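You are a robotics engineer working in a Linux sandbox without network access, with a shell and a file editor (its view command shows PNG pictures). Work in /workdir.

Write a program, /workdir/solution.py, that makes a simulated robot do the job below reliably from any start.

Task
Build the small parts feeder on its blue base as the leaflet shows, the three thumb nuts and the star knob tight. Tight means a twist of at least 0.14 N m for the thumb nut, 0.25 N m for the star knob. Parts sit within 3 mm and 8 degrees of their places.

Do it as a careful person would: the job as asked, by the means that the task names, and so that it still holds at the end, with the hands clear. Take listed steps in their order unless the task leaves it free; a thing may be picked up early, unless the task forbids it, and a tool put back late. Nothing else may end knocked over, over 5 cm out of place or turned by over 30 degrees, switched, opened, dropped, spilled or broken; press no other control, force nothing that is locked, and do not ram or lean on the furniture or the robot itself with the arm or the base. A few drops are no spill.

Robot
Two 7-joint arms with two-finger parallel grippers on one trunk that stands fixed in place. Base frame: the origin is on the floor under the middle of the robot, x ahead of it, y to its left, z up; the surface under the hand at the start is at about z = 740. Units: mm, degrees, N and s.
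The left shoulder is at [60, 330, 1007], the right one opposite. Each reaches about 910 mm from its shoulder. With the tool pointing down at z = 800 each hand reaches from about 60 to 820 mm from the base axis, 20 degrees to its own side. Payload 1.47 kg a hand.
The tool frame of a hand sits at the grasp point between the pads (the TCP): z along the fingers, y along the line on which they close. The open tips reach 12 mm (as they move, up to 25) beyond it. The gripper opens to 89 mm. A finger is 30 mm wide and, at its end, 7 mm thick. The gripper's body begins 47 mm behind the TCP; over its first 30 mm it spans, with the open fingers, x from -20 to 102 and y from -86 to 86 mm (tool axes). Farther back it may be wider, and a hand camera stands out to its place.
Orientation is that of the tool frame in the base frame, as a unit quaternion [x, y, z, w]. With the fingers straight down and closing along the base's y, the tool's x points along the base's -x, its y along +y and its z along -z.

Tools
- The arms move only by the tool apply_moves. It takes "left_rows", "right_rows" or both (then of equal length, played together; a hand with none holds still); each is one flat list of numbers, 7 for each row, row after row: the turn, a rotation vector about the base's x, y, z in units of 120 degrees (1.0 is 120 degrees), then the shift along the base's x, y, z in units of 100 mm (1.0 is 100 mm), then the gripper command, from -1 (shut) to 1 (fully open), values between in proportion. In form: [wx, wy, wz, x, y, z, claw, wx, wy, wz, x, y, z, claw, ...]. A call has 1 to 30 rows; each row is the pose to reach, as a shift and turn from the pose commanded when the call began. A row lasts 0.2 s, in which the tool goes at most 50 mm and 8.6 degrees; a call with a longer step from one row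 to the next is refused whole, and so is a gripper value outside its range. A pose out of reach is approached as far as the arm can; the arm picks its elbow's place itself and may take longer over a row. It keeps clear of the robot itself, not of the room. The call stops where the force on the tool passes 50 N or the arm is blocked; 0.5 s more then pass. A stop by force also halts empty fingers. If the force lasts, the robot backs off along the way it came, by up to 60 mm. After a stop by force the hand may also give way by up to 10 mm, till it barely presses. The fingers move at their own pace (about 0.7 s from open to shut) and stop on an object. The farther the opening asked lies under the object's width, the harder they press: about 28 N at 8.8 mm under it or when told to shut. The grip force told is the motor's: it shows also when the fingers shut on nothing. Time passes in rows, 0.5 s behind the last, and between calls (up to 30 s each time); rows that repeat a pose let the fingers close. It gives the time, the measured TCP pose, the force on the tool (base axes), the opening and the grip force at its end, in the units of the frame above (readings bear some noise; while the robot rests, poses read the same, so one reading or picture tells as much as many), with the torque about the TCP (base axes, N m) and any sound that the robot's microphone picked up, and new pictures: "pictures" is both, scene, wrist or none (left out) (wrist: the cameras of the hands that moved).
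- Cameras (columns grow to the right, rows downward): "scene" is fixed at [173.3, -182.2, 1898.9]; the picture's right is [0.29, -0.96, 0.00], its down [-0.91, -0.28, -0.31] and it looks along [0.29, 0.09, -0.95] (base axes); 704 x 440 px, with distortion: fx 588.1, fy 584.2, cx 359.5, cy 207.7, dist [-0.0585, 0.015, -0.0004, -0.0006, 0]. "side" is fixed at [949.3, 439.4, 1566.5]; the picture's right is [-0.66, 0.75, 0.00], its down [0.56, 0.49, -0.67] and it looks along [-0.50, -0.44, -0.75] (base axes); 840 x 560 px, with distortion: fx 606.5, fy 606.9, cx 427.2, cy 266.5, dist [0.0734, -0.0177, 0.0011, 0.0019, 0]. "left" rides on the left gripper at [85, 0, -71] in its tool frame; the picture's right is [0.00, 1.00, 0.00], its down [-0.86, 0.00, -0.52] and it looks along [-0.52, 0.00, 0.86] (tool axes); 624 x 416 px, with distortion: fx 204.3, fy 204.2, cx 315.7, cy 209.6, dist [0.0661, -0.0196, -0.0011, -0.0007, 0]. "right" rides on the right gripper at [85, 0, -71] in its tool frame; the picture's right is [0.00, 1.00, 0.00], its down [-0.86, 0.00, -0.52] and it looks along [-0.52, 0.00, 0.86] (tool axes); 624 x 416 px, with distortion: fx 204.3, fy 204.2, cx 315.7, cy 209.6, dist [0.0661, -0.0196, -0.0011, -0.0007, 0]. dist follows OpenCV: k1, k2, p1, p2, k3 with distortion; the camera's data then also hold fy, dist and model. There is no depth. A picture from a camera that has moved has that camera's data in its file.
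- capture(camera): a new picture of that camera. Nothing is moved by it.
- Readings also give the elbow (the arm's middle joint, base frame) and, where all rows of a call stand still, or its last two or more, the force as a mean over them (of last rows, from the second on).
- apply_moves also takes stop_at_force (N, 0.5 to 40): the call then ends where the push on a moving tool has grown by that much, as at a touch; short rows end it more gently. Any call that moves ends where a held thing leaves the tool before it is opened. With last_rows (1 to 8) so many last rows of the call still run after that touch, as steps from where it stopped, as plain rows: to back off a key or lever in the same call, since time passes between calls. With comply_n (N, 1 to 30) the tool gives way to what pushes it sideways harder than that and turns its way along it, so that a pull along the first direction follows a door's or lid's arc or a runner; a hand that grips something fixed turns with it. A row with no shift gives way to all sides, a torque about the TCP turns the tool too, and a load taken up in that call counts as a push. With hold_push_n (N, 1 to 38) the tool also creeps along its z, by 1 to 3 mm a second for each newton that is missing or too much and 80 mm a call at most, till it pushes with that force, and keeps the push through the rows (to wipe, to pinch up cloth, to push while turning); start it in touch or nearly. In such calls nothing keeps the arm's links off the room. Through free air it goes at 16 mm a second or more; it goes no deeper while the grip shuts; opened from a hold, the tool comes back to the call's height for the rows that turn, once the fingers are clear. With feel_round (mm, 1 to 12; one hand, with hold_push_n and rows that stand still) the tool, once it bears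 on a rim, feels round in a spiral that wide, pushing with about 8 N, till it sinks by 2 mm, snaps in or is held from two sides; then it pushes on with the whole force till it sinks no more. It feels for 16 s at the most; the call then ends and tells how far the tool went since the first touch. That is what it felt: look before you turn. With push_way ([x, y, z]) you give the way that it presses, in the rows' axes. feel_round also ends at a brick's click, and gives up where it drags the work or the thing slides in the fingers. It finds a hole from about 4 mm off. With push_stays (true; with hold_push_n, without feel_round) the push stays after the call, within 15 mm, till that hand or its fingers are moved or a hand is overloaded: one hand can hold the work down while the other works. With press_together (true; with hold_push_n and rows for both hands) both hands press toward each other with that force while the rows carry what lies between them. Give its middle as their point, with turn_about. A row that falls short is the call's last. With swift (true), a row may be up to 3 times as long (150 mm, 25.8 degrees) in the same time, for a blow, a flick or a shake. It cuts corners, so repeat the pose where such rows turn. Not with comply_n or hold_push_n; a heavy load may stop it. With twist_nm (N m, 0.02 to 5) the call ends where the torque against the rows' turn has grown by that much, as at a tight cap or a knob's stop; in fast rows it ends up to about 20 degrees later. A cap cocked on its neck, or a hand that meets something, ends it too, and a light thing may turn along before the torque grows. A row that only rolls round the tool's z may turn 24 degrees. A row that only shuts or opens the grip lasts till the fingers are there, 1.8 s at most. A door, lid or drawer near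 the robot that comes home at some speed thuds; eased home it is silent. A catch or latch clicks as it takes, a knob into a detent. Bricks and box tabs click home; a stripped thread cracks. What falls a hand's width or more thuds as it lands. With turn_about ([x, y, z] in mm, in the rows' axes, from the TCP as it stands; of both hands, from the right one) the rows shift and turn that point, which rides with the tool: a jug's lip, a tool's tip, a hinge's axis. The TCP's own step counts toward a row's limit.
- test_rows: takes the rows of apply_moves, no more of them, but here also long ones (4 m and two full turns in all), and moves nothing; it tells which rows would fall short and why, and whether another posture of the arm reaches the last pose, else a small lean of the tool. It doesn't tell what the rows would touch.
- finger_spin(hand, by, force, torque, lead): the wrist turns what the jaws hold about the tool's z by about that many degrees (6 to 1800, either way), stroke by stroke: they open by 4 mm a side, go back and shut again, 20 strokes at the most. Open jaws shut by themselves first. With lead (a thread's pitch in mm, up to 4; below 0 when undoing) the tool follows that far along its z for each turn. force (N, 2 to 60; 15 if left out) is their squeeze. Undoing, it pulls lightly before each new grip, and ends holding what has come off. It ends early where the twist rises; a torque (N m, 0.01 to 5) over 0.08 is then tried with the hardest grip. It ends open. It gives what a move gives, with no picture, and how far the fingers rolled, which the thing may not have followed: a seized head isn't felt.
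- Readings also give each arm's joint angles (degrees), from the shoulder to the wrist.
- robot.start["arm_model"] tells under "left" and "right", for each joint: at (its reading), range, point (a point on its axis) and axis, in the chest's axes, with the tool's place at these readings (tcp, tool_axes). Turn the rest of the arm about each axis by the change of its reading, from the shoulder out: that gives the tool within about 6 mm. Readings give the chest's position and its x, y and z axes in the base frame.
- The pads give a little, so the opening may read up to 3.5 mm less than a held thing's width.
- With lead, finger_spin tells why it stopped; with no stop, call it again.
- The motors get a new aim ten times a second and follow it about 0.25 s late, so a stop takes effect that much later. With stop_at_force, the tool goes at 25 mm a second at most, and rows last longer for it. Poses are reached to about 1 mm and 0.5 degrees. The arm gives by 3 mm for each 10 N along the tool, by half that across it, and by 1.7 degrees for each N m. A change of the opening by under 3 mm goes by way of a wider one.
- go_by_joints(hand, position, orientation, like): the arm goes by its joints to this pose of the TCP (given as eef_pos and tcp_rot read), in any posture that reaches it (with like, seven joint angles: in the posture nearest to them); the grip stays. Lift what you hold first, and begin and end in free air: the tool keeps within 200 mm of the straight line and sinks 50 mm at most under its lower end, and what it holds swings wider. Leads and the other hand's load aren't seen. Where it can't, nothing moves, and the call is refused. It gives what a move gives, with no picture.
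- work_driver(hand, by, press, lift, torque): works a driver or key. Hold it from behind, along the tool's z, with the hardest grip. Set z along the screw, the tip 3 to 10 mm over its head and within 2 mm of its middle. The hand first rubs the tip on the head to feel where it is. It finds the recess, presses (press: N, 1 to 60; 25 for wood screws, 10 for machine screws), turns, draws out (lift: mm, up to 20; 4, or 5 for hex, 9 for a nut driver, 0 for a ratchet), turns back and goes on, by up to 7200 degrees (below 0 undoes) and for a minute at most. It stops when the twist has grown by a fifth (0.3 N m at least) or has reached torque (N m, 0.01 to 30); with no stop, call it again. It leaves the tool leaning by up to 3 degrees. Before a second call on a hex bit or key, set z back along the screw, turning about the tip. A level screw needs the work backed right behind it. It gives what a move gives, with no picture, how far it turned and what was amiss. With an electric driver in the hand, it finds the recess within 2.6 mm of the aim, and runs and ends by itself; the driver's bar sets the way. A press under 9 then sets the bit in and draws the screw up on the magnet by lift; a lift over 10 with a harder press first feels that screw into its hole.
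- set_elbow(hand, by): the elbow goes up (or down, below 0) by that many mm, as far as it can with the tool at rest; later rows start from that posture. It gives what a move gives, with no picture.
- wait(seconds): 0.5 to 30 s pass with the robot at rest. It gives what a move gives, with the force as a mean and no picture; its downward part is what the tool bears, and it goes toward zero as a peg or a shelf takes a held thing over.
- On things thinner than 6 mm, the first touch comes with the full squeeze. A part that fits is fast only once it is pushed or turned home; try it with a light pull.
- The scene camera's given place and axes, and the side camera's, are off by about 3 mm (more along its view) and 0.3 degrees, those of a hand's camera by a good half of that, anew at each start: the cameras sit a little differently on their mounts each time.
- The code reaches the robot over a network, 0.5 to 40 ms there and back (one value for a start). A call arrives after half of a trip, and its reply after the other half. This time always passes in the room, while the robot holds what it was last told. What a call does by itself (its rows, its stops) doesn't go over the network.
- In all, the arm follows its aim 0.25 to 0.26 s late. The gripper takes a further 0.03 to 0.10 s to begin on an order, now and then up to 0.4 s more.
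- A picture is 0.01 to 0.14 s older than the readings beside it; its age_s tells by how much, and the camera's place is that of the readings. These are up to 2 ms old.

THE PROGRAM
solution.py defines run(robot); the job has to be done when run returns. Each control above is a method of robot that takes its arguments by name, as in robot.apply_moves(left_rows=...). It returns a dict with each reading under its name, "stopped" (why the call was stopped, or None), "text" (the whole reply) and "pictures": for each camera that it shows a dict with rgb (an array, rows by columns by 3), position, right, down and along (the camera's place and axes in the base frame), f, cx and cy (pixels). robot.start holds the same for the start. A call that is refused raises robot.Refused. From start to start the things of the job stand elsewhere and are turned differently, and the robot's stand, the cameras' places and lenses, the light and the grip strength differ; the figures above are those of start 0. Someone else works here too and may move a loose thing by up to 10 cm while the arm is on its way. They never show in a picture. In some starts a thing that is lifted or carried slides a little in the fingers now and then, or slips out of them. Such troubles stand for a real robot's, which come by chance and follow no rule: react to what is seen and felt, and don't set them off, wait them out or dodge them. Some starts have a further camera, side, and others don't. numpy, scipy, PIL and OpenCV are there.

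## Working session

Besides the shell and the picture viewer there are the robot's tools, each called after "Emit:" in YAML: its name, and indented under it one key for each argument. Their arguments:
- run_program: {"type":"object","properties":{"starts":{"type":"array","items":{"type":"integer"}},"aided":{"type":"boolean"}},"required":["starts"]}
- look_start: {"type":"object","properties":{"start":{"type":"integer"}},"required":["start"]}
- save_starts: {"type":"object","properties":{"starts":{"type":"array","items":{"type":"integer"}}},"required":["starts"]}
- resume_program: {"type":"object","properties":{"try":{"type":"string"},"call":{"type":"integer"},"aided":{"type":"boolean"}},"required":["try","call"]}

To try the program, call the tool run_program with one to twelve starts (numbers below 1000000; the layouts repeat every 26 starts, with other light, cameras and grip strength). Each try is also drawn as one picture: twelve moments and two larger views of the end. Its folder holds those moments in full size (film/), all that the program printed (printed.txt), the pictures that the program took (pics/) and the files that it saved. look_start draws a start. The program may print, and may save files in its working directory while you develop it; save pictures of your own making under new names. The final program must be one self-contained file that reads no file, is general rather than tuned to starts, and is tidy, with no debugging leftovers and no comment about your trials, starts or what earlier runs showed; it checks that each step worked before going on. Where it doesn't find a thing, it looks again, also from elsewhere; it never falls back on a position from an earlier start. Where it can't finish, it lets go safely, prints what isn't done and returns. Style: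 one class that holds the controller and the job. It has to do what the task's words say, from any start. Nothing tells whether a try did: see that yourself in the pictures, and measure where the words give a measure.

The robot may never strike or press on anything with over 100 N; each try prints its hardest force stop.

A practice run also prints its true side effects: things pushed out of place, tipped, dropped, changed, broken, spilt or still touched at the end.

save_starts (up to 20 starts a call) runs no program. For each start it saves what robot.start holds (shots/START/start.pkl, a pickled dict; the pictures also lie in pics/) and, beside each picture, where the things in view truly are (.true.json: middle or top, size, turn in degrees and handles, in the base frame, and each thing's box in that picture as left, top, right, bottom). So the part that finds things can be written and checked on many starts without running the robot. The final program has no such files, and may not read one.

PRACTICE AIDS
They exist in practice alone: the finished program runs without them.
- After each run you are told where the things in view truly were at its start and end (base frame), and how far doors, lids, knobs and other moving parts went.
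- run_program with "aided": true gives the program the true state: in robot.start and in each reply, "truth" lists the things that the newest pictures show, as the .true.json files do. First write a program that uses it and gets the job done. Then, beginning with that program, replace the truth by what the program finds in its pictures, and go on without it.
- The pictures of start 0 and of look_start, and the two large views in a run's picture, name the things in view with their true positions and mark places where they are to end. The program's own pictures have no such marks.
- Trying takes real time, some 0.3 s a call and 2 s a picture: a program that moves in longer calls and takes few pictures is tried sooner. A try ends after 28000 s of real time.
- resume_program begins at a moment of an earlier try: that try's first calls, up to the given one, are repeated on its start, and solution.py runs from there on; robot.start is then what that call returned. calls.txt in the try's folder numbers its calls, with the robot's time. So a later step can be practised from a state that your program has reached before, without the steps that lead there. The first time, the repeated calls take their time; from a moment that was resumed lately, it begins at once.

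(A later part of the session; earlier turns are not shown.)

```bash
cd /workdir && cat mock.py; cat dev_tail.py; cat speed.py; cat build.py
```

```text
# kinematic mock: exercises control flow and planning with perfect vision.  python3 mock.py START...
import sys,pickle,time,traceback,os
src=open('/workdir/solution.py').read()
os.makedirs('/tmp/mock',exist_ok=True)
G={'__name__':'sol'};exec(compile(src,'solution.py','exec'),G);globals().update({k:v for k,v in G.items() if not k.startswith('__')})
class Ref(Exception): pass
class Mock:
    Refused=Ref
    def __init__(s):
        s.T={h:PARK[h].copy() for h in HANDS};s.q={h:posture(h,PARK[h]) for h in HANDS};s.o=dict.fromkeys(HANDS,89.);s.t=0;s.n=0
        s.start=dict(s.rep(),pictures=dict.fromkeys(HANDS+('scene',)))
    def rep(s,why=None):
        r=dict(t=s.t,stopped=why,text='');s.n+=1
        for h in HANDS: r.update({h+'_eef_pos':s.T[h][:3,3].round(1).tolist(),h+'_tcp_rot':Rotation.from_matrix(s.T[h][:3,:3]).as_quat(),h+'_joint angles':s.q[h],h+'_opening':s.o[h],h+'_wrist_force':[0,0,0],h+'_ft_torque':[0,0,0],h+'_grip_force':0})
        return r
    def apply_moves(s,left_rows=None,right_rows=None,**k):
        h='left' if left_rows else 'right';R=np.reshape(left_rows or right_rows,(-1,7));T0=s.T[h];prev=T0
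        assert len(R)<=30 and np.abs(R[:,6]).max()<=1
        for r in R:
            T=frame(Rotation.from_rotvec(r[:3]*120,degrees=True).as_matrix()@T0[:3,:3],T0[:3,3]+r[3:6]*100)
            d=difference(T,prev);assert norm(d[:3])<=50 and norm(d[3:])<=(24 if norm(d[:3])<1e-6 else 8.6),d
            s.t+=max(.2,norm(d[:3])/25*('stop_at_force' in k));prev=T
        s.T[h]=T;s.t+=.5;Q=postures(h,T)
        if len(Q): s.q[h]=Q[(np.abs(Q-s.q[h]).max(1)+10*strain(Q)).argmin()]
        else: print('   unreachable row',brief(T))
        s.o[h]=(R[-1,6]+1)/2*89
        if s.o[h]<CUR.get('w',0)-3: s.o[h]=CUR['w']
        if 'twist_nm' in k:
            s.k=getattr(s,'k',0)+1
            if s.k%5>2: return s.rep('twist')
        return s.rep()
    def go_by_joints(s,hand,position,orientation,like):
        s.T[hand]=frame(Rotation.from_quat(orientation).as_matrix(),position);s.t+=np.abs(s.q[hand]-like).max()/52+1;s.q[hand]=np.array(like);return s.rep()
    def finger_spin(s,hand,**k):
        s.t+=150;s.o[hand]+=8;return s.rep('the twist at the wrist rose to the torque asked for')
    def wait(s,seconds): s.t+=seconds;return s.rep()
    def __getattr__(s,n): raise AttributeError(n)
def settled(t,P):
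    P=P.copy();tl=lean(P)
    if P[2,3]<TABLE+60 and not CUR['b'].on_feeder(Record(pose=P,model=t.model)):
        want=0 if tl<30 else 90 if tl<150 else 180
        if abs(tl-want)>1 and t.name in('thumb nut','centre cone','star knob') or tl<30: P=pose(*P[:3,3])@frame(swing(P[:3,2],unit(P[:3,2]*(1,1,0)) if want==90 else (0,0,1-want/90))@P[:3,:3],(0,0,0))
        P=raised(P,TABLE-lowest(t.model,P))
    return P
F=FeederBuilder
def picture(b,cam): return Record(pose=b.tool(cam if cam in HANDS else None)@HAND_CAMERA,covers=[],camera=cam)
F.picture=picture;G['develop']=lambda v,t:v
G['refine']=lambda m,st,*a,**k:st
G['judge']=lambda *a,**k:np.array([1.,1.])
G['polish']=lambda m,p,*a:p
G['rate']=lambda m,p,*a:np.zeros(len(p))
G['likeliest']=lambda m,p,*a:(p[0],1.5)
def find_at(m,spot,views,others,last=None):
    t=min((t for t in CUR['b'].things if t.model is m),key=lambda t:norm(apply(t.pose,anchor_of(m))-spot));return t.pose,1.5
G['find_at']=find_at
_pick=F.pick
def pick(b,t,m): CUR['w']=m.grip.width;return _pick(b,t,m)
F.pick=pick
_sd=F.set_down
def set_down(b,*m):
    t=b.held;r=_sd(b,*m)
    if r: t.pose=settled(t,t.pose)
    return r
F.set_down=set_down
G['flush']=lambda:None
for s in map(int,sys.argv[1:]):
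    TRACE.clear();b=CUR['b']=F(Mock());t0=time.process_time()
    for n,P,q in pickle.load(open(f'/workdir/v/found{s}.pkl','rb')): b.things.append(new_thing(n,P,q))
    b.base=b.things[0];w=b.named('holders')[0].pose[:2,3];b.area=w+[(-80,-405),(600,765)];b.tints=dict.fromkeys(b.mounts);b.survey=lambda:None
    for st in STEPS[:int(os.environ.get('STEP',0))]:
        t=next(t for t in b.loose() if t.name==st.name);t.pose=b.named(st.carrier)[0].pose@st.seat;t.step=st
    if os.environ.get('HOOK'): exec(open(os.environ['HOOK']).read())
    try: b.build()
    except Exception: print(traceback.format_exc()[-500:])
    open(f'/tmp/mock/{s}.txt','w').write('\n'.join(TRACE)+'\n')
    print(s,'t',round(b.robot.t),'calls',b.robot.n,'cpu',round(time.process_time()-t0),'rests',sum('set_down' in l for l in TRACE),'failed',sum('FAILED' in l for l in TRACE),'open',len(b.open_steps()),flush=True)
# ---- development recorder
import re, pickle, time, traceback, copy, os
LIMIT = 2300
np.set_printoptions(suppress=True, precision=2, linewidth=200)
LOG = []; TRACE = []; CUR = {}
def say(*a):
    b = CUR.get('b'); t = b.reading['t'] if b else 0
    TRACE.append(f"{t:7.1f} #{len(LOG)} " + ' '.join(str(x) for x in a)); flush()
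def flush():
    open('trace.txt', 'w').write('\n'.join(TRACE) + '\n')
def brief(T): return f"[{T[0,3]:.1f} {T[1,3]:.1f} {T[2,3]:.1f} y{bearing(T[:,0]):.1f} t{lean(T):.1f}]"
def state(b):
    return dict(things=[{k: (next((i for i, x in enumerate(STEPS) if x is v), None) if k == 'step' else v) for k, v in vars(t).items() if k != 'model'} for t in b.things], mounts=dict(b.mounts), tints=dict(b.tints), hand=b.hand,
                held=next((i for i, t in enumerate(b.things) if t is b.held), None), area=b.area, failures=list(b.failures), aim=dict(b.aim), claw=dict(b.claw),
                reading={k: v for k, v in b.reading.items() if k not in ('pictures', 'arm_model', 'truth')})
class Rec:
    def __init__(s, r): s.r = r; s.start = r.start; s.Refused = r.Refused; s.truth = {}
    def __getattr__(s, n):
        def f(**k):
            if CUR['b'].reading['t'] > LIMIT or os.path.exists('/workdir/STOP'): raise KeyError('dev limit')
            try: r = getattr(s.r, n)(**k)
            except s.Refused as e:
                say('REFUSED', n, e); raise
            e = dict(n=n, k=k, r={a: v for a, v in r.items() if a != 'pictures'})
            if n == 'capture':
                p = dict(r['pictures'][k['camera']]); p['png'] = cv2.imencode('.png', p.pop('rgb'))[1]; e['pic'] = p; e['state'] = state(CUR['b'])
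                s.last = r.get('truth') or []
            LOG.append(n)
            with open('log.pkl', 'ab') as fh: pickle.dump(e, fh)
            opts = ' '.join(f'{a}={v}' for a, v in k.items() if a in ('stop_at_force', 'hold_push_n', 'comply_n', 'twist_nm'))
            if n != 'capture':
                b = CUR['b']; h = b.hand; s.now = r.get('truth') or []
                sound = [l for l in r['text'].split('\n') if 'sound' in l or 'heard' in l or 'rolled' in l or 'stops so far' in l]
                if r.get('stopped') or 'twist_nm' in k or 'hold_push_n' in k or 'thud' in r['text'] or 'click' in r['text'] or 'crack' in r['text']:
                    why = re.sub(r'; the commanded.*|in row|the force on the tool|\(.*? hand\)| as was asked', '', str(r.get('stopped') or ''))
                    say('  ', n[:6], opts, r[h + '_eef_pos'], 'F', r[h + '_wrist_force'], 'o', r[h + '_opening'], (f"T{r[h + '_ft_torque'][2]} g{r[h + '_grip_force']} j{r[h + '_joint angles'][6]} {near(r, h)}" if 'twist_nm' in k else ''), why, ' '.join(sound), inhand(b, r))
            return r
        return f
def near(r, h):
    L = r.get('truth') or []
    if not L: return ''
    x = min(L, key=lambda x: norm(np.array(r[h + '_eef_pos']) - x['centre']) + 99 * (x['name'].split()[-1] not in ('nut', 'knob')))
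    return f"{x['centre']} y{x['yaw']} base{[(t['centre'][:2], t['yaw']) for t in L if t['name'].endswith('base')]}"
def inhand(b, r):
    t = b.held; L = [x for x in r.get('truth') or [] if t and x['name'].endswith(t.name)]
    if not L: return ''
    h = b.hand; P = frame(Rotation.from_quat(r[h + '_tcp_rot']).as_matrix(), r[h + '_eef_pos']) @ t.grasp
    c = apply(P, t.model.centre); x = min(L, key=lambda x: norm(c - x['centre']))
    return f"held d{(c - x['centre']).round(1)} t{lean(P):.0f}/{x['tilt']}"
def vs_truth(t):
    L = [x for x in getattr(CUR['b'].robot, 'last', []) if x['name'].endswith(t.name)]
    if not L: return ''
    c = apply(t.pose, t.model.centre); x = min(L, key=lambda x: norm(c - x['centre']))
    return f"truth d{(c - x['centre']).round(1)} y{x['yaw']} t{x['tilt']}"
def hook(name, after):
    f = getattr(FeederBuilder, name, None)
    if f is None: return
    def g(self, *a, **k):
        c = time.process_time(); CUR['grasp'] = self.held and self.held.grasp; r = f(self, *a, **k)
        try: m = after(self, r, *a)
        except Exception as e: m = 'HOOK ' + repr(e)
        if m is not None: say(name, m, f'({time.process_time() - c:.1f}s)')
        return r
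    setattr(FeederBuilder, name, g)
def mv(m): return 'None' if not m else f"{m.hand} c{m.cost:.1f} w{m.grip.width} take{brief(m.take.tool)} o{m.take.opening:.0f} leave{brief(m.leave.tool)} o{m.leave.opening:.0f} goal{brief(m.goal)}"
hook('spot', lambda b, r, n, *a: n + ' ' + '; '.join(f'q{t.quality:.2f}{brief(t.pose)}' for t in r))
hook('calibrate', lambda b, r, *a: f"{len(r)} views base{brief(b.base.pose)} " + ' '.join(f'{c}{difference(m, np.eye(4)).round(2)}' for c, m in b.mounts.items()))
hook('inspect', lambda b, r, t, *a: f'{t.name} {b.hand} {len(r)}v q{t.quality:.2f}{"LOST" * int(t.lost)}{brief(t.pose)} {vs_truth(t)}')
hook('audit', lambda b, r, *a: ' '.join(t.name for t in b.things if t.lost) or None)
hook('plan', lambda b, r, t, *a: f'{t.name} {"FIT" if r and r.fits else "REST"} {mv(r)}')
hook('pick', lambda b, r, t, *a: f"{t.name} {r} o{b.opening():.1f} g{b.reading[b.hand + '_grip_force']} F{b.reading[b.hand + '_wrist_force']} {inhand(b, b.reading)}")
hook('sight', lambda b, r, *a: f"{difference(b.held.grasp @ pose(*b.held.grip.point), CUR['grasp'] @ pose(*b.held.grip.point)).round(1)} o{b.opening():.1f} {inhand(b, b.reading)}")
hook('travel', lambda b, r, g, *a: None if r else 'FAILED ' + brief(g))
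hook('insert', lambda b, r, g, c: f"{r} at{difference(b.tool() @ b.held.grasp, g).round(1)} {inhand(b, b.reading)}")
hook('lose', lambda b, r, t, *a: t.name + brief(t.pose))
hook('tighten', lambda b, r, *a: str(r))
hook('free_roll', lambda b, r, *a: str(r))
hook('set_down', lambda b, r, *a: str(r))
hook('gone', lambda b, r, t, *a: t.name if r else None)
hook('seated', lambda b, r, t, st: f"{t.name} {r} q{t.quality:.2f} off{CUR['off'].round(1)} {vs_truth(t)}" + ' ====' * r)
_seated = FeederBuilder.seated
def seated(b, t, st):
    CUR['off'] = difference(t.pose, nearest_alike(t.model, b.named(st.carrier)[0].pose @ st.seat, t.pose)); return _seated(b, t, st)
FeederBuilder.seated = seated
def run(robot):
    b = CUR['b'] = FeederBuilder(Rec(robot))
    try: b.build()
    except Exception: say(traceback.format_exc()); print(traceback.format_exc()[-300:])
    say('END'); flush(); import resource; print('t', b.reading['t'], 'cpu', round(time.process_time()), 'MB', resource.getrusage(0).ru_maxrss // 1024)

_roll = FeederBuilder.roll_to
def roll_to(b, goal, step, **k):
    if 0.11 < k.get('twist_nm', 0) < 0.25: step = (4, 10, 20)[sum(t.step is not None for t in b.named('thumb nut')) % 3]
    return _roll(b, goal, step, **k)
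FeederBuilder.roll_to = roll_to
import sys,glob
src=''.join(open(f).read() for f in sorted(glob.glob('/workdir/src/*.py')))
if len(sys.argv)>1 and sys.argv[1]=='final': open('/workdir/solution.py','w').write(src)
else:
    open('/workdir/lib.py','w').write(src)
    open('/workdir/solution.py','w').write(src+'\n\n'+open('/workdir/dev_tail.py').read()+(open(sys.argv[1]).read() if len(sys.argv)>1 else ''))
print(src.count('\n'),'lines')
```

```bash
cd /workdir && cat src/a_geometry.py | sed -n 1,359p
```

```text
"""Builds the small parts feeder with two arms.

Every part is a small solid model whose pose is found by matching its edges and colours in
several pictures. Grasps and paths are checked against those models, parts that lie wrongly
are stood up on a free spot first, and every step is looked at before the next one begins.
Units are mm, degrees and N; poses are 4 x 4 matrices in the base frame.
"""
import functools
import itertools
from types import SimpleNamespace as Record

import cv2
import numpy as np
from numpy.linalg import inv as inverse
from scipy.spatial import cKDTree
from scipy.spatial.transform import Rotation

# ---------------------------------------------------------------- poses and solids


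def turn(axis, degrees):
    """Rotation matrices about x, y or z (0, 1, 2) for one angle or many."""
    angle = np.radians(degrees)
    i, j = (axis + 1) % 3, (axis + 2) % 3
    matrix = np.zeros(np.shape(angle) + (3, 3))
    matrix[..., axis, axis] = 1
    matrix[..., i, i] = matrix[..., j, j] = np.cos(angle)
    matrix[..., j, i] = np.sin(angle)
    matrix[..., i, j] = -np.sin(angle)
    return matrix


def frame(rotation, position):
    result = np.eye(4)
    result[:3, :3], result[:3, 3] = rotation, position
    return result


def pose(x=0, y=0, z=0, yaw=0, pitch=0, roll=0):
    return frame(turn(2, yaw) @ turn(1, pitch) @ turn(0, roll), (x, y, z))


def apply(a, points):
    return np.asarray(points, float) @ a[:3, :3].T + a[:3, 3]


def shifted(a, shift):
    return frame(a[:3, :3], a[:3, 3] + shift)


def raised(a, height):
    return shifted(a, (0, 0, height))


def twist(vector):
    """The pose given by a shift (mm) and a rotation vector (degrees)."""
    return frame(cv2.Rodrigues(np.radians(np.asarray(vector[3:], float)))[0], vector[:3])


def difference(a, b):
    """The shift and the rotation vector, in base axes, that take pose b to pose a."""
    spin = Rotation.from_matrix(a[:3, :3] @ b[:3, :3].T).as_rotvec(degrees=True)
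    return np.r_[a[:3, 3] - b[:3, 3], spin]


def dot(a, b):
    return np.einsum("...i,...i", a, b)


def norm(vectors):
    return np.sqrt(dot(vectors, vectors))


def unit(vectors):
    return vectors / (norm(vectors)[..., None] + 1e-12)


def wrap(degrees):
    return (degrees + 180) % 360 - 180


def bearing(vector):
    return np.degrees(np.arctan2(vector[1], vector[0]))


def angle_between(a, b):
    return np.degrees(np.arccos(np.clip(dot(unit(a), unit(b)), -1, 1)))


def lean(a):
    """How far the pose's z is from pointing up."""
    return np.degrees(np.arccos(np.clip(a[2, 2], -1, 1)))


def swing(a, b):
    """The shortest rotation that takes direction a to direction b."""
    return Rotation.align_vectors([b], [a])[0].as_matrix()


def solid(kind, size, material, place, drawn):
    return Record(kind=kind, size=np.array(size, float), material=material, place=place, back=inverse(place),
                  reach=norm(size if kind == "box" else size[1:3]) + 1, drawn=drawn)


def moved(solids, place):
    return [solid(s.kind, s.size, s.material, place @ s.place, s.drawn) for s in solids]


def box(x, y, z, material, place=pose(), drawn=True):
    """A box with the given spans; a single number stands for a span about zero."""
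    spans = np.array([(-s, s) if np.isscalar(s) else sorted(s) for s in (x, y, z)], float)
    return solid("box", np.diff(spans)[:, 0] / 2, material, place @ pose(*spans.mean(1)), drawn)


def ring(inner, outer, z, material, place=pose(), top=None, drawn=True):
    """A tube about z, or a cone if its outer radius at the top differs."""
    size = (inner, outer, (z[1] - z[0]) / 2, top or outer)
    return solid("ring", size, material, place @ pose(z=np.mean(z)), drawn)


def rectangle(x, y, z, place=pose()):
    return apply(place, [(-x, -y, z), (x, -y, z), (x, y, z), (-x, y, z), (-x, -y, z)])


def polygon(radius, z, corners=0, place=pose()):
    """A closed line round z: a regular polygon, or a circle if no corner count is given."""
    angle = np.linspace(0, 2 * np.pi, (corners or int(12 + radius)) + 1)
    return apply(place, np.c_[radius * np.sin(angle), radius * np.cos(angle), z + 0 * angle])


def distance(solids, points):
    """Signed distance from each point to the nearest of the solids."""
    nearest, points = np.full(len(points), np.inf), np.transpose(points)
    for s in solids:
        p = s.back[:3, :3] @ points + s.back[:3, 3:]
        if s.kind == "box":
            over = np.abs(p) - s.size[:, None]
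        else:
            inner, outer, half, top = s.size
            r = np.sqrt(p[0] ** 2 + p[1] ** 2)
            wall = r - outer - (top - outer) * np.clip(p[2] / half / 2 + 0.5, 0, 1)
            over = np.array([np.maximum(wall, inner - r) if inner else wall, np.abs(p[2]) - half])
        nearest = np.minimum(nearest, np.sqrt((np.maximum(over, 0) ** 2).sum(0)) + np.minimum(over.max(0), 0))
    return nearest


def near_line(solids, points, eye):
    """Those of the solids that come close to the lines from the points to an eye."""
    if len(solids) == 0 or len(points) == 0:
        return []
    middle = points.mean(0)
    centres = np.array([s.place[:3, 3] for s in solids]) - middle
    share = np.clip(centres @ (eye - middle) / norm(eye - middle) ** 2, 0, 1)
    room = norm(centres - np.outer(share, eye - middle)) - (1 - 0.8 * share) * norm(points - middle).max()
    return [s for s, left in zip(solids, room) if left < s.reach]


def hidden(solids, points, eye, shrink=0.25):
    """Which points the solids hide from the eye."""
    result, rays = np.zeros(len(points), bool), (points - eye).T + 1e-7
    for s in near_line(solids, points, eye):
        start, way = apply(s.back, eye)[:, None], s.back[:3, :3] @ rays
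        if s.kind == "box":
            middle, half = -start / way, (s.size[:, None] - shrink) / np.abs(way)
            result |= np.maximum((middle - half).max(0), 0) < np.minimum((middle + half).min(0), 1)
        else:
            inner, outer, half, top = s.size
            middle, half = -start[2] / way[2], (half - shrink) / np.abs(way[2])
            enter, leave = np.maximum(middle - half, 0), np.minimum(middle + half, 1)
            a, b, c = way[0] ** 2 + way[1] ** 2, start[:2, 0] @ way[:2], (start[:2] ** 2).sum()
            near, first, last = ((a * t + 2 * b) * t + c for t in (np.minimum(np.maximum(-b / a, enter), leave), enter, leave))
            result |= ((enter < leave) & (near < (min(outer, top) - shrink) ** 2)
                       & (np.maximum(first, last) > (inner + shrink) ** 2 * (inner > 0)))
    return result


def outline(s):
    """The edges of a solid as lines of points."""
    if s.kind == "ring":
        inner, outer, half, top = s.size
        circles = [(outer, -half), (top, half)] + [(inner, -half), (inner, half)] * int(inner > 0)
        return [polygon(r, z, place=s.place) for r, z in circles]
    x, y, z = s.size
    uprights = [apply(s.place, [(i, j, -z), (i, j, z)]) for i in (-x, x) for j in (-y, y)]
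    return [rectangle(x, y, -z, s.place), rectangle(x, y, z, s.place)] + uprights


def middles(low, high, step):
    """Evenly spread values between two bounds, about a step apart, and their true spacing."""
    count = max(1, round((high - low) / step))
    return low + (np.arange(count) + 0.5) * (high - low) / count, (high - low) / count


def skin(s, step):
    """Rows of point, outward normal and area that cover a solid's surface."""
    rows = []
    if s.kind == "box":
        for k, side in itertools.product(range(3), (-1, 1)):
            i, j = (k + 1) % 3, (k + 2) % 3
            (us, du), (vs, dv) = (middles(-s.size[n], s.size[n], step) for n in (i, j))
            face = np.zeros((len(us) * len(vs), 7))
            face[:, [i, j]] = list(itertools.product(us, vs))
            face[:, k], face[:, 3 + k], face[:, 6] = side * s.size[k], side, du * dv
            rows.append(face)
    else:
        inner, outer, half, top = s.size
        profile = np.array([(inner, -half), (outer, -half), (top, half), (inner, half), (inner, -half)])
        for a, b in zip(profile[:4 if inner else 3], profile[1:]):
            along = unit(b - a)
            lengths, width = middles(0, norm(b - a), step)
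            for r, z in a + lengths[:, None] * along:
                angle, arc = middles(0, 2 * np.pi, min(step / r, 1))
                c, n, one = np.cos(angle), np.sin(angle), np.ones(len(angle))
                rows.append(np.c_[r * c, r * n, z * one, along[1] * c, along[1] * n,
                                  -along[0] * one, r * arc * width * one])
    rows = np.vstack(rows)
    return np.c_[apply(s.place, rows[:, :3]), rows[:, 3:6] @ s.place[:3, :3].T, rows[:, 6]]


def edge_rows(line, step, normal=(0, 0, 0), sideways=(0, 0, 0)):
    """Rows of point, direction and length along a line, and two vectors that tell when it is a silhouette."""
    rows = []
    for a, b in zip(line[:-1], line[1:]):
        lengths, length = middles(0, norm(b - a), step)
        rows += [(*(a + unit(b - a) * t), *unit(b - a), length, *normal, *sideways) for t in lengths]
    return rows


def flank_rows(s, step):
    """Edge rows for the lines along a ring's outer wall, any of which may become its silhouette."""
    _, outer, half, top = s.size
    rows, count = [], int(12 + outer)
    for yaw in np.arange(count) * 360 / count:
        place = s.place @ pose(yaw=yaw)
        normal = place[:3, :3] @ (1, 0, (outer - top) / (2 * half))
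        rows += edge_rows(apply(place, [(outer, 0, -half), (top, 0, half)]), step, normal,
                          place[:3, 1] * np.tan(np.pi / count))
    return rows


def shape(solids, lines=(), step=2.5, period=360, mark=None, holes=(), rests=(0,)):
    """A model: its solids, points on its edges and on its surface, the angle about z after which it looks
    the same (None for fixtures, which face the robot), the material by which it is spotted, the poses and
    radii of its dark holes, and the pitches at which it may rest on a level surface."""
    drawn = [s for s in solids if s.drawn]
    edges = [row for line in [*lines, *(line for s in drawn for line in outline(s))] for row in edge_rows(line, step)]
    edges = np.array(edges + [row for s in drawn if s.kind == "ring" for row in flank_rows(s, step)])
    edges = edges[distance(solids, edges[:, :3]) > -0.3]
    skins = [skin(s, step * 1.3) for s in solids]
    material = np.concatenate([[MATERIALS.index(s.material)] * len(rows) for s, rows in zip(solids, skins)])
    surface = np.c_[np.vstack(skins), material]
    surface = surface[distance(solids, surface[:, :3] + 0.3 * surface[:, 3:6]) > 0]
    corners = np.vstack([line for s in solids for line in outline(s)])
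    centre = (corners.min(0) + corners.max(0)) / 2
    cloud = np.vstack([surface[:, :3], edges[norm(edges[:, 7:10]) == 0, :3], corners])
    return Record(solids=solids, edges=edges, surface=surface, cloud=cloud, corners=corners, centre=centre,
                  radius=norm(corners - centre).max(), period=period, mark=mark, holes=holes, rests=rests, aspects=None)


def unhidden(model, rows, eye, blockers, place):
    """The rows of a model whose points an eye (in the model's frame) sees past the model and the blockers."""
    rows = rows[~hidden(model.solids, rows[:, :3], eye)]
    return rows[~hidden(blockers, apply(place, rows[:, :3]), apply(place, eye))]


def seen_edges(model, eye, blockers=(), place=pose()):
    edges, way = model.edges, eye - model.edges[:, :3]
    return unhidden(model, edges[np.abs(dot(way, edges[:, 7:10])) <= np.abs(dot(way, edges[:, 10:]))], eye, blockers, place)


def seen_surface(model, eye, blockers=(), place=pose()):
    surface = model.surface
    return unhidden(model, surface[dot(eye - surface[:, :3], surface[:, 3:6]) > 0], eye, blockers, place)


# ---------------------------------------------------------------- the parts

# Each material's mean colour features, the lower triangle of their spread, and its share of a picture.
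COLOURS = {
    "teal": (-0.55, -0.78, 0.29, 0.26, 0.16, 0.18, -0.02, -0.023, 0.025, 5),
    "yellow": (-0.17, 0.12, -0.75, 0.24, 0.04, 0.05, 0, -0.17, 0.15, 0.5),
    "black": (-1.25, -0.5, 0.16, 0.36, 0.12, 0.11, -0.01, -0.045, 0.04, 2),
    "copper": (-0.88, 0.43, -0.56, 0.2, 0, 0.1, 0.05, -0.16, 0.07, 0.5),
    "steel": (-0.13, -0.2, 0.16, 0.34, 0.125, 0.065, -0.012, -0.032, 0.027, 4),
    "olive": (-0.4, -0.16, -0.34, 0.29, 0.1, 0.04, -0.01, -0.013, 0.06, 0.5),
    "brass": (-0.22, 0.09, -0.31, 0.25, 0.02, 0.055, 0.035, -0.06, 0.055, 0.5),
    "pale": (-0.12, -0.125, 0.105, 0.22, 0.06, 0.032, 0, -0.011, 0.016, 12),
    "white": (0.28, -0.04, 0.11, 0.15, 0.015, 0.018, 0, -0.005, 0.016, 1),
    "paper": (0.15, -0.045, 0.105, 0.2, 0.04, 0.02, 0, -0.005, 0.017, 3),
    "green": (-0.46, -1.0, -0.27, 0.26, 0.08, 0.28, 0.02, 0.07, 0.045, 0.5),
    "blue": (-0.6, -0.88, 0.53, 0.27, 0.05, 0.28, 0, -0.08, 0.045, 0.5),
    "table": (-0.06, -0.025, 0, 0.22, 0.06, 0.022, 0, -0.003, 0.016, 40),
}
MATERIALS = list(COLOURS)
DOWN = pose(pitch=180)
THIRDS = [pose(yaw=a) for a in (0, 120, 240)]
POCKETS = [third @ pose(y=54) for third in THIRDS]
STUD = pose(x=7.2)
LUGS = {name: pose(yaw=a) @ pose(x=95) for name, a in (("light gate", 305), ("air jet", 235), ("track wiper", 180))}
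LEAVES = pose(x=-1.5, z=34.6, pitch=20.5)
OUTLET = pose(yaw=10.5)
SHAPES = {
    "feeder base": shape(
        [ring(0, 86, (8, 22.9), "teal"), ring(0, 77.8, (22.9, 33.5), "teal"),
         box(19.6, (-92.7, -85), (8.5, 21.5), "yellow"), ring(0, 70, (0, 8), "black", drawn=False)],
        [rectangle(23.2, 19.3, 33.5)] + [rectangle(17.1, 12.1, 33.5, p) for p in POCKETS], step=5),
    "magnet coil": shape(
        [box(21.7, 17.7, (0, 12.3), "black"), box(17.2, 13.2, (12.3, 52), "copper"),
         box(19, 16, (52, 53.4), "black"), box(13, 10, (53.4, 65.7), "black")], step=3.5, period=180, mark="copper"),
    "spring pack": shape(
        [box(15.9, 10.9, (0, 16), "steel"), box(9.8, 10.9, (56.2, 70), "steel", STUD),
         ring(0, 2.9, (70, 88.8), "steel", STUD), box((2, 3.6), 10.1, 25, "olive", LEAVES),
         box((-3.6, -2), 10.1, 25, "olive", LEAVES)], step=3.5, mark="olive"),
    "drive plate": shape(
        [ring(0, 71.6, (0, 7), "steel"), ring(0, 21, (7, 34.1), "steel"),
         ring(0, 12, (34.1, 38.3), "steel", drawn=False), ring(0, 4.9, (38.3, 74.5), "steel")],
        [polygon(14, 38.3, 6)] + [polygon(3.4, 7, place=p @ STUD) for p in POCKETS], step=5, period=120,
        holes=[(raised(p @ STUD, 7), 3.4) for p in POCKETS]),
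    "thumb nut": shape(
        [ring(3, 9.55, (3.9, 14.8), "brass"), ring(3, 5.6, (0, 3.9), "brass")], step=1.8, period=0, mark="brass",
        holes=[(pose(z=14.8), 3), (DOWN, 3)], rests=(0, 43, 90, 180)),
    "drive cover": shape([ring(79.2, 82, (0, 87.8), "pale")], step=6, period=0),
    "feeder bowl": shape(
        [ring(77.8, 81, (0, 44.1), "steel", drawn=False), ring(13.5, 77.8, (0, 4.2), "steel", drawn=False),
         box((79, 113), 8.3, (34.5, 43.5), "steel", OUTLET)]
        + [box((-15, 10), 9, (21, 23.7), "steel", lug) for lug in LUGS.values()]
        + [box(4, 4, (23.7, 36.2), "steel", lug) for lug in LUGS.values()]
        + [box(2.5, 2.5, (36.2, 40), "steel", lug, drawn=False) for lug in LUGS.values()]
        + [box((66, 78), 14, (0, 4 + a / 11.3), "steel", pose(yaw=a), drawn=False) for a in range(40, 380, 20)],
        [polygon(77.8, 44.1), polygon(81, 44.1), polygon(81, 0), polygon(14.4, 4.2, 6)]
        + [rectangle(2.5, 2.5, 40, lug) for lug in LUGS.values()], step=5),
    "centre cone": shape(
        [ring(0, 27.1, (0, 9.3), "white"), ring(5.3, 27.1, (9.3, 18), "white", top=14.6)], step=3, period=0, mark="white",
        rests=(0, 90, 145, 180)),
    "clamp washer": shape([ring(5.7, 13.9, (0, 3), "steel")], step=2, period=0),
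    "star knob": shape(
        [ring(0, 9.6, (0, 17.3), "black"), ring(0, 15.5, (17.3, 29.3), "black", drawn=False)]
        + [ring(0, 6.8, (17.3, 29.3), "black", pose(yaw=a) @ pose(x=14)) for a in range(0, 360, 60)], period=60, mark="black"),
    "track wiper": shape(
        [box(9, 9, (0, 34), "green"), box((9, 27), 7, (26.3, 29), "steel"),
         box((25.4, 27), 7, (10, 26.3), "steel")], [rectangle(5.2, 5.2, 0)], mark="green"),
    "air jet": shape(
        [box(9, 9, (0, 34), "blue"), ring(0, 1.5, (0, 14.5), "copper", pose(9, 0, 28.1, pitch=90)),
         ring(0, 1.5, (0, 8.5), "copper", pose(23, -0.4, 28.1, yaw=-75, pitch=137))], [rectangle(5.2, 5.2, 0)], mark="blue"),
    "light gate": shape(
        [box(9, 9, (0, 34), "yellow"), box((9, 34.2), 4.4, (26.2, 33), "yellow"),
         box((30.6, 34.2), 4.4, (15.3, 26.2), "yellow")], [rectangle(5.2, 5.2, 0)], mark="yellow"),
    "holders": shape(
        [box(40, (-40, 390), (0, 8), "pale"), box((74, 296.5), (-30, 45), (0, 8), "pale"),
         ring(0, 8, (8, 16), "pale", drawn=False), ring(0, 4.5, (16, 20), "pale", drawn=False)]
        + [box(x, y, (8, 13.5), "pale", pose(y=middle), drawn=False) for middle in (228, 290.5, 353)
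           for x, y in (((-16.5, -12.5), 21.5), ((12.5, 16.5), 21.5), (12.5, (-21.5, -17.5)), (12.5, (17.5, 21.5)))]
        + [ring(0, 2.4, (8, 13), "pale", pose(y=y), drawn=False) for y in (56, 108, 160)]
        + [box(3.6, 3.6, (8, 15), "pale", pose(x=x), drawn=False) for x in (114, 184, 254)],
        step=6, period=None),
    "leaflet": shape(
        [box((0, 2), 211, (0, 301), "paper", pose(z=6, pitch=30)), box((3, 170), 211, (0, 5), "paper", drawn=False)],
        step=12, period=None),
}
```

```bash
cd /workdir && cat src/b_arm.py; cat src/m_motion.py
```

```text
# ---------------------------------------------------------------- the arms

TABLE = 740
FLOOR = TABLE + 92
HANDS = ("left", "right")
SIDE = {"left": -1, "right": 1}
OTHER = {"left": "right", "right": "left"}
SHOULDER = {hand: np.array([60, -330 * side, 1007]) for hand, side in SIDE.items()}
TRUNK = np.array([(0, y, 1007, 110) for y in (-130, 0, 130)] + [(0, 0, z, 80) for z in range(700, 1400, 70)]
                 + [(*SHOULDER[hand][:2], z, 60) for hand in HANDS for z in range(760, 1000, 40)])
LIMITS = np.array([(-175, 175), (-116, 118), (-175, 175), (-3, 181), (-175, 175), (-95, 178), (-175, 175)])
UPPER_ARM, FOREARM, WRIST = np.array([(52.5, 0, 293), (-77.5, 0, 342.5), (-76, 0, 246.8)])
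HAND_CAMERA = pose(85.1, 0, -70.5, pitch=-31.14) @ pose(yaw=90)
OPEN = 89
PAD = 16
BACK_OFF = 18
PARK = {hand: pose(250, -520 * side, 1050, yaw=180 - 45 * side) @ DOWN for hand, side in SIDE.items()}


def tip_depth(opening):
    """How far the fingertips reach beyond the TCP."""
    return np.sqrt(55 ** 2 - (opening / 2 - 8.7) ** 2) - 29.7


@functools.lru_cache
def gripper(opening):
    """The boxes of the hand in its tool frame: pairs for the fingers, then the body, the wrist and the camera."""
    tip, half = tip_depth(opening), opening / 2
    parts = [(PAD, (half, half + 7), (tip - 42, tip)), (8, (half, half + 12), (tip - 42, tip - 16)),
             (14, (half, half + 33), (tip - 68, tip - 42)), (22, (0, 58 + 0.31 * opening), (-90, -47))]
    return ([box(x, side * np.array(y), z, "black") for x, y, z in parts for side in (-1, 1)]
            + [box(28, 55, (-110, -75), "white"), box(38, 53, (-160, -110), "white"),
               box(44, 44, (-290, -160), "white"), box((68, 104), 22, (-105, -57), "black"),
               box((30, 88), 15, (-138, -92), "black")])


HAND_CORNERS = np.vstack([line for s in gripper(45)[4:] for line in outline(s)])


def finger_room(opening, points):
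    """The least distance of the hand from points in its tool frame, up to 10 mm."""
    x, y, z = np.abs(points[:, 0]), np.abs(points[:, 1]), points[:, 2]
    points = points[(y < opening / 2 + 20) & (x < 26) & (z < 35) | (y < 95) & (x < 114) & (z < -10) & ((x < 32) | (z < -47))]
    centres, halves = (np.array(part)[..., None] for part in zip(*((s.place[:3, 3], s.size) for s in gripper(opening))))
    over = np.abs(points.T - centres) - halves
    return (np.sqrt((np.maximum(over, 0) ** 2).sum(1)) + np.minimum(over.max(1), 0)).min(initial=10)


def lowest_corner(tool):
    """The height of the hand's lowest point behind the fingers."""
    return (HAND_CORNERS @ tool[2, :3]).min() + tool[2, 3]


def lowest_tip(tool, width):
    """The height of the fingers' lowest point as they close on a width."""
    return tool[2, 3] + tool[2, 2] * tip_depth(width) - PAD * abs(tool[2, 0]) - (width / 2 + 12) * abs(tool[2, 1])


def skeleton(hand, joints):
    """The bends of the arm from the shoulder to the flange, and the pose of the tool."""
    q = np.asarray(joints) * ([SIDE[hand], 1] * 4)[:7]
    upper = turn(2, q[0]) @ turn(1, q[1]) @ turn(2, q[2])
    fore = upper @ turn(1, q[3])
    last = fore @ turn(2, q[4]) @ turn(1, q[5])
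    links = [SHOULDER[hand], upper @ UPPER_ARM, fore @ FOREARM, last @ (WRIST * (1, 0, 0)), last @ (0, 0, 97)]
    bends = np.cumsum(links, 0)
    return bends, frame(last @ turn(2, q[6] + 180), bends[2] + last @ WRIST)


def postures(hand, tool):
    """Joint angles that give a tool pose: up to four for each angle of the last joint."""
    def angle(y, x):
        return np.degrees(np.arctan2(y, x))

    side = SIDE[hand]
    roll = np.tile(np.arange(-171.0, 172, 3), 2)
    branch = np.repeat([1, -1], len(roll) // 2)
    last = tool[:3, :3] @ turn(2, -180 - side * roll)
    reach = tool[:3, 3] - last @ WRIST - SHOULDER[hand]
    way, axis = unit(reach), last[:, :, 1]
    along = (axis * way).sum(1)
    across = axis - way * along[:, None]
    upper, fore = norm(UPPER_ARM), norm(FOREARM)
    with np.errstate(invalid="ignore", divide="ignore"):
        bend = 22.91 + np.degrees(np.arccos((norm(reach) ** 2 - upper ** 2 - fore ** 2) / (2 * upper * fore)))
        span = UPPER_ARM + turn(1, bend) @ FOREARM
        slope = angle(span[:, 0], span[:, 2])
        cosine = -along / norm(across) / np.tan(np.radians(bend - slope))
        plane = unit(across) * cosine[:, None] + np.cross(way, unit(across)) * (branch * np.sqrt(1 - cosine ** 2))[:, None]
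    a = np.stack([plane, np.cross(way, plane), way], 2) @ turn(1, -slope)
    b = (a @ turn(1, bend)).transpose(0, 2, 1) @ last
    q = np.c_[side * angle(a[:, 1, 2], a[:, 0, 2]), angle(norm(a[:, :2, 2]), a[:, 2, 2]),
              side * angle(a[:, 2, 1], -a[:, 2, 0]), bend, side * angle(-b[:, 0, 1], b[:, 1, 1]),
              angle(-b[:, 2, 0], b[:, 2, 2]), roll]
    q = np.vstack([q, wrap(q * (1, -1, 1, 1, 1, 1, 1) + (180, 0, 180, 0, 0, 0, 0))])
    return q[((q > LIMITS[:, 0] + 3) & (q < LIMITS[:, 1] - 3)).all(1)]


def strain(joints):
    """How awkward postures are: elbow off the top, joints near their stops, a stretched arm or wrist."""
    q = np.asarray(joints).T
    room = np.minimum(joints - LIMITS[:, 0], LIMITS[:, 1] - joints)
    return ((q[2] / 50) ** 2 + (q[4] / 120) ** 2 + (np.maximum(25 - room, 0) ** 2).sum(-1) / 100
            + (np.maximum(25 - np.abs(q[5]), 0) / 12) ** 2 + (np.maximum(55 - q[3], 0) / 12) ** 2
            + (np.maximum(np.abs(q[0]) - 80, 0) / 15) ** 2 + (np.maximum(np.abs(q[4]) - 95, 0) / 15) ** 2)


def posture(hand, tool):
    """The most comfortable joint angles for a tool pose, or None if it is out of reach."""
    found = postures(hand, tool)
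    if len(found) == 0 or strain(found).min() > 8:
        return None
    return found[strain(found).argmin()]


def arm_balls(bends):
    """Rows of centre and radius that cover the links of an arm."""
    return np.array([(*centre, radius) for a, b, radius in zip(bends, bends[1:], (90, 80, 58, 50))
                     for centre in np.linspace(a, b, int(norm(b - a) / 50) + 2)])


def hand_balls(opening):
    """Rows of centre and radius that cover the hand, in its tool frame."""
    tip, half = tip_depth(opening), opening / 2
    pairs = [(-8, half + 4, tip - 9, 13), (8, half + 4, tip - 9, 13), (0, half + 6, tip - 30, 20),
             (0, half + 17, tip - 55, 25), (0, half / 2 + 35, -70, 32), (0, 22, -80, 38), (0, 18, -130, 48)]
    return np.array([(x, side * y, z, r) for x, y, z, r in pairs for side in (-1, 1)]
                    + [(86, 0, -80, 33), (58, 0, -115, 30)])


def least_gap(balls, others):
    return (norm(balls[:, None, :3] - others[:, :3]) - balls[:, 3:] - others[:, 3]).min()


def between(a, b, share):
    """The pose a share of the way from a to b, along a straight line and the shortest turn."""
    step = difference(b, a) * share
    return frame(twist(step)[:3, :3] @ a[:3, :3], a[:3, 3] + step[:3])

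    # ------------------------------------------------------------ moving

    def note(self, reply):
        """Take in a reply's readings. A thing that has left the hand interrupts the work."""
        self.reading.update(reply)
        if self.held and ("left the tool" in str(reply["stopped"]) or not self.holding(self.held.grip)):
            thing, self.held, self.aim[self.hand] = self.held, None, self.tool()
            self.lose(thing, self.tool() @ thing.grasp)
            raise InterruptedError(f"the {thing.name} slipped out")
        return reply

    def holding(self, grip):
        return max(grip.width - 4, 1.2) < self.opening() < grip.width + 5

    def tool(self, hand=None):
        """The measured pose of a TCP, by default the working hand's."""
        hand = hand or self.hand
        return frame(Rotation.from_quat(self.reading[f"{hand}_tcp_rot"]).as_matrix(), self.reading[f"{hand}_eef_pos"])

    def joints(self, hand=None):
        return np.array(self.reading[f"{hand or self.hand}_joint angles"])

    def opening(self, hand=None):
        return float(np.clip(self.reading[f"{hand or self.hand}_opening"], 0, OPEN))

    def send(self, path, **options):
        """Play a list of tool poses. True if nothing stopped it."""
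        hand = self.hand
        for first in range(0, len(path), 30):
            rows = [[*step[3:] / 120, *step[:3] / 100, 2 * self.claw[hand] / OPEN - 1]
                    for step in (difference(goal, self.aim[hand]) for goal in path[first:first + 30])]
            reply = self.note(self.robot.apply_moves(**{f"{hand}_rows": np.ravel(rows).tolist()}, **options))
            self.aim[hand] = path[first:first + 30][-1]
            if reply["stopped"] or "hold_push_n" in options or "comply_n" in options:
                self.aim[hand] = self.tool()
            if reply["stopped"]:
                return False
        return True

    def glide(self, goal, step=30, **options):
        """Move the tool along a straight line, so many mm a row. True if nothing stopped it."""
        start = self.aim[self.hand]
        change = difference(goal, start)
        count = int(max(norm(change[:3]) / step, norm(change[3:]) / 8)) + 1
        return self.send([between(start, goal, (i + 1) / count) for i in range(count)], **options)

    def shift(self, way, step=30, **options):
        return self.glide(shifted(self.aim[self.hand], way), step, **options)

    def stay(self, rows=1, **options):
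        return self.send([self.aim[self.hand]] * rows, **options)

    def set_claw(self, opening):
        self.claw[self.hand] = float(np.clip(opening, 0, OPEN))
        self.stay()

    def roll_to(self, goal, step, **options):
        """Let the fingers open or shut, then roll the tool to a pose, so many degrees a row. True if nothing stopped it."""
        start = self.aim[self.hand]
        angle = bearing(goal[:3, :2].T @ start[:3, 0])
        rolls = np.linspace(angle - np.clip(angle, -6, 6), 0, int(abs(angle) / step) + 2)
        try:
            return self.send([start] + [goal @ pose(yaw=roll) for roll in rolls], **options)
        except self.robot.Refused:
            self.stay()
            return self.glide(goal, **options)

    def settle(self, goal, tolerance):
        """Correct the tool's place until it reads as at the goal; the joints stick a little."""
        for _ in range(3):
            error = goal[:3, 3] - self.tool()[:3, 3]
            if norm(error) > tolerance and norm(self.reading[f"{self.hand}_wrist_force"]) < 6:
                self.shift(np.clip(0.7 * error, -3, 3))

    def swing_to(self, goal, joints):
        """Go to a pose by the joints, or else straight if it is near. True if the hand got there."""
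        try:
            reply = self.note(self.robot.go_by_joints(
                hand=self.hand, position=goal[:3, 3].tolist(), like=joints.tolist(),
                orientation=Rotation.from_matrix(goal[:3, :3]).as_quat().tolist()))
        except self.robot.Refused:
            return np.abs(joints - self.joints()).max() < 25 and self.glide(goal, 10)
        self.aim[self.hand] = self.tool() if reply["stopped"] else goal
        return not reply["stopped"]

    # ------------------------------------------------------------ keeping clear

    def solids(self, *but):
        """The solids of all known things that are not in the hand, but for those given."""
        return [s for thing in self.others(*but) for s in moved(thing.model.solids, thing.pose)]

    def others(self, *but):
        return [thing for thing in self.things if not thing.lost and not any(thing is other for other in (self.held, *but))]

    def cloud(self, *but):
        """A search tree of points on those things."""
        return cKDTree(np.vstack([np.zeros((1, 3))] + [apply(thing.pose, thing.model.cloud) for thing in self.others(*but)]))

    def load_balls(self):
        """Balls that cover the working hand and what it holds, in the tool frame."""
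        balls = hand_balls(self.opening())
        if not self.held:
            return balls
        points = apply(self.held.grasp, self.held.model.cloud)
        points = points[np.unique(points // 12, axis=0, return_index=True)[1]]
        return np.vstack([balls, np.c_[points, np.full(len(points), 7)]])

    def room(self, joints, balls, cloud):
        """The least distance of the working arm, with those balls on its tool, from everything else."""
        bends, tool = skeleton(self.hand, joints)
        load, arm = np.c_[apply(tool, balls[:, :3]), balls[:, 3]], arm_balls(bends)
        other = arm_balls(skeleton(OTHER[self.hand], self.joints(OTHER[self.hand]))[0])
        own = np.vstack([load, arm])
        nearest = np.minimum(cloud.query(own[:, :3], distance_upper_bound=150)[0], own[:, 2] - FLOOR)
        return min(least_gap(np.vstack([load, arm[-5:]]), np.vstack([TRUNK, other])), (nearest - own[:, 3]).min())

    def free_way(self, start, end, balls, cloud):
        """Whether the joints can go evenly from one posture to another."""
        count = int(np.abs(end - start) @ (12, 10, 8, 9, 4, 5, 2) / 18) + 3
        way = np.linspace(start, end, count)
        tips = np.array([skeleton(self.hand, joints)[1][:3, 3] for joints in way])
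        if norm(tips - np.linspace(tips[0], tips[-1], count)).max() > 170 or tips[:, 2].min() < tips[[0, -1], 2].min() - 40:
            return False
        margins = np.minimum(*(self.room(way[end], balls, cloud) - 2 + 0.1 * norm(tips - tips[end]) for end in (0, -1)))
        return all(self.room(joints, balls, cloud) >= min(margin, 15) for joints, margin in zip(way[1:-1], margins[1:]))

    def routes(self, goal):
        """Lists of poses that lead to a goal, the short ones first."""
        here, side = self.aim[self.hand], -SIDE[self.hand]
        top = max(here[2, 3], goal[2, 3])

        def above(place, height, back=0):
            return shifted(place, (*unit(SHOULDER[self.hand] - place[:3, 3])[:2] * back, height - place[2, 3]))

        yield [goal]
        for lift, back in ((20, 0), (70, 0), (70, 50), (140, 0), (140, 80)):
            first, second = above(here, top + lift, back), above(goal, top + lift, back)
            yield from ([first, goal], [second, goal], [above(between(here, goal, 0.5), top + lift, back), goal], [first, second, goal])
        for home in (facing_out(380, 250 * side, 1060), facing_out(450, 330 * side, 1120, 30), PARK[self.hand]):
            first, second = above(here, here[2, 3] + 90, 40), above(goal, goal[2, 3] + 90, 40)
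            yield from ([home, goal], [first, home, goal], [home, second, goal], [first, home, second, goal])

    def free_route(self, goal, balls, cloud):
        """The poses and postures of the shortest free route to a goal, or None."""
        for route in self.routes(goal) if posture(self.hand, goal) is not None else ():
            way = [self.joints()] + [posture(self.hand, place) for place in route]
            if all(joints is not None for joints in way) and all(self.free_way(*leg, balls, cloud) for leg in zip(way, way[1:])):
                return list(zip(route, way[1:]))
        return None

    def travel(self, goal, tries=3):
        """Go to a pose through free air, if need be from a little higher. True if the hand got there."""
        balls, cloud = self.load_balls(), self.cloud()
        for left in reversed(range(tries)):
            route = self.free_route(goal, balls, cloud)
            if route and all(self.swing_to(*stop) for stop in route):
                return True
            if route or left:
                self.shift((0, 0, 30), stop_at_force=15)
        return False

    def hover_over(self, place):
        """The lowest pose over another at which the hand and its load are in free air."""
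        balls, cloud = self.load_balls(), self.cloud()
        best = (-np.inf, raised(place, 30))
        for height in range(30, 260, 12):
            joints = posture(self.hand, raised(place, height))
            room = -np.inf if joints is None else self.room(joints, balls, cloud)
            if room > best[0]:
                best = room, raised(place, height)
            if room > 14:
                break
        return best[1]

    def rise(self):
        self.glide(self.hover_over(self.aim[self.hand]))

    def use(self, hand):
        """Let a hand do the work from now on, with the other one out of the way."""
        if hand != self.hand:
            self.park()
            self.hand = hand

    def park(self):
        if norm(self.aim[self.hand][:3, 3] - PARK[self.hand][:3, 3]) > 5 and not self.travel(PARK[self.hand]):
            raise RuntimeError(f"the {self.hand} hand finds no free way back")
```

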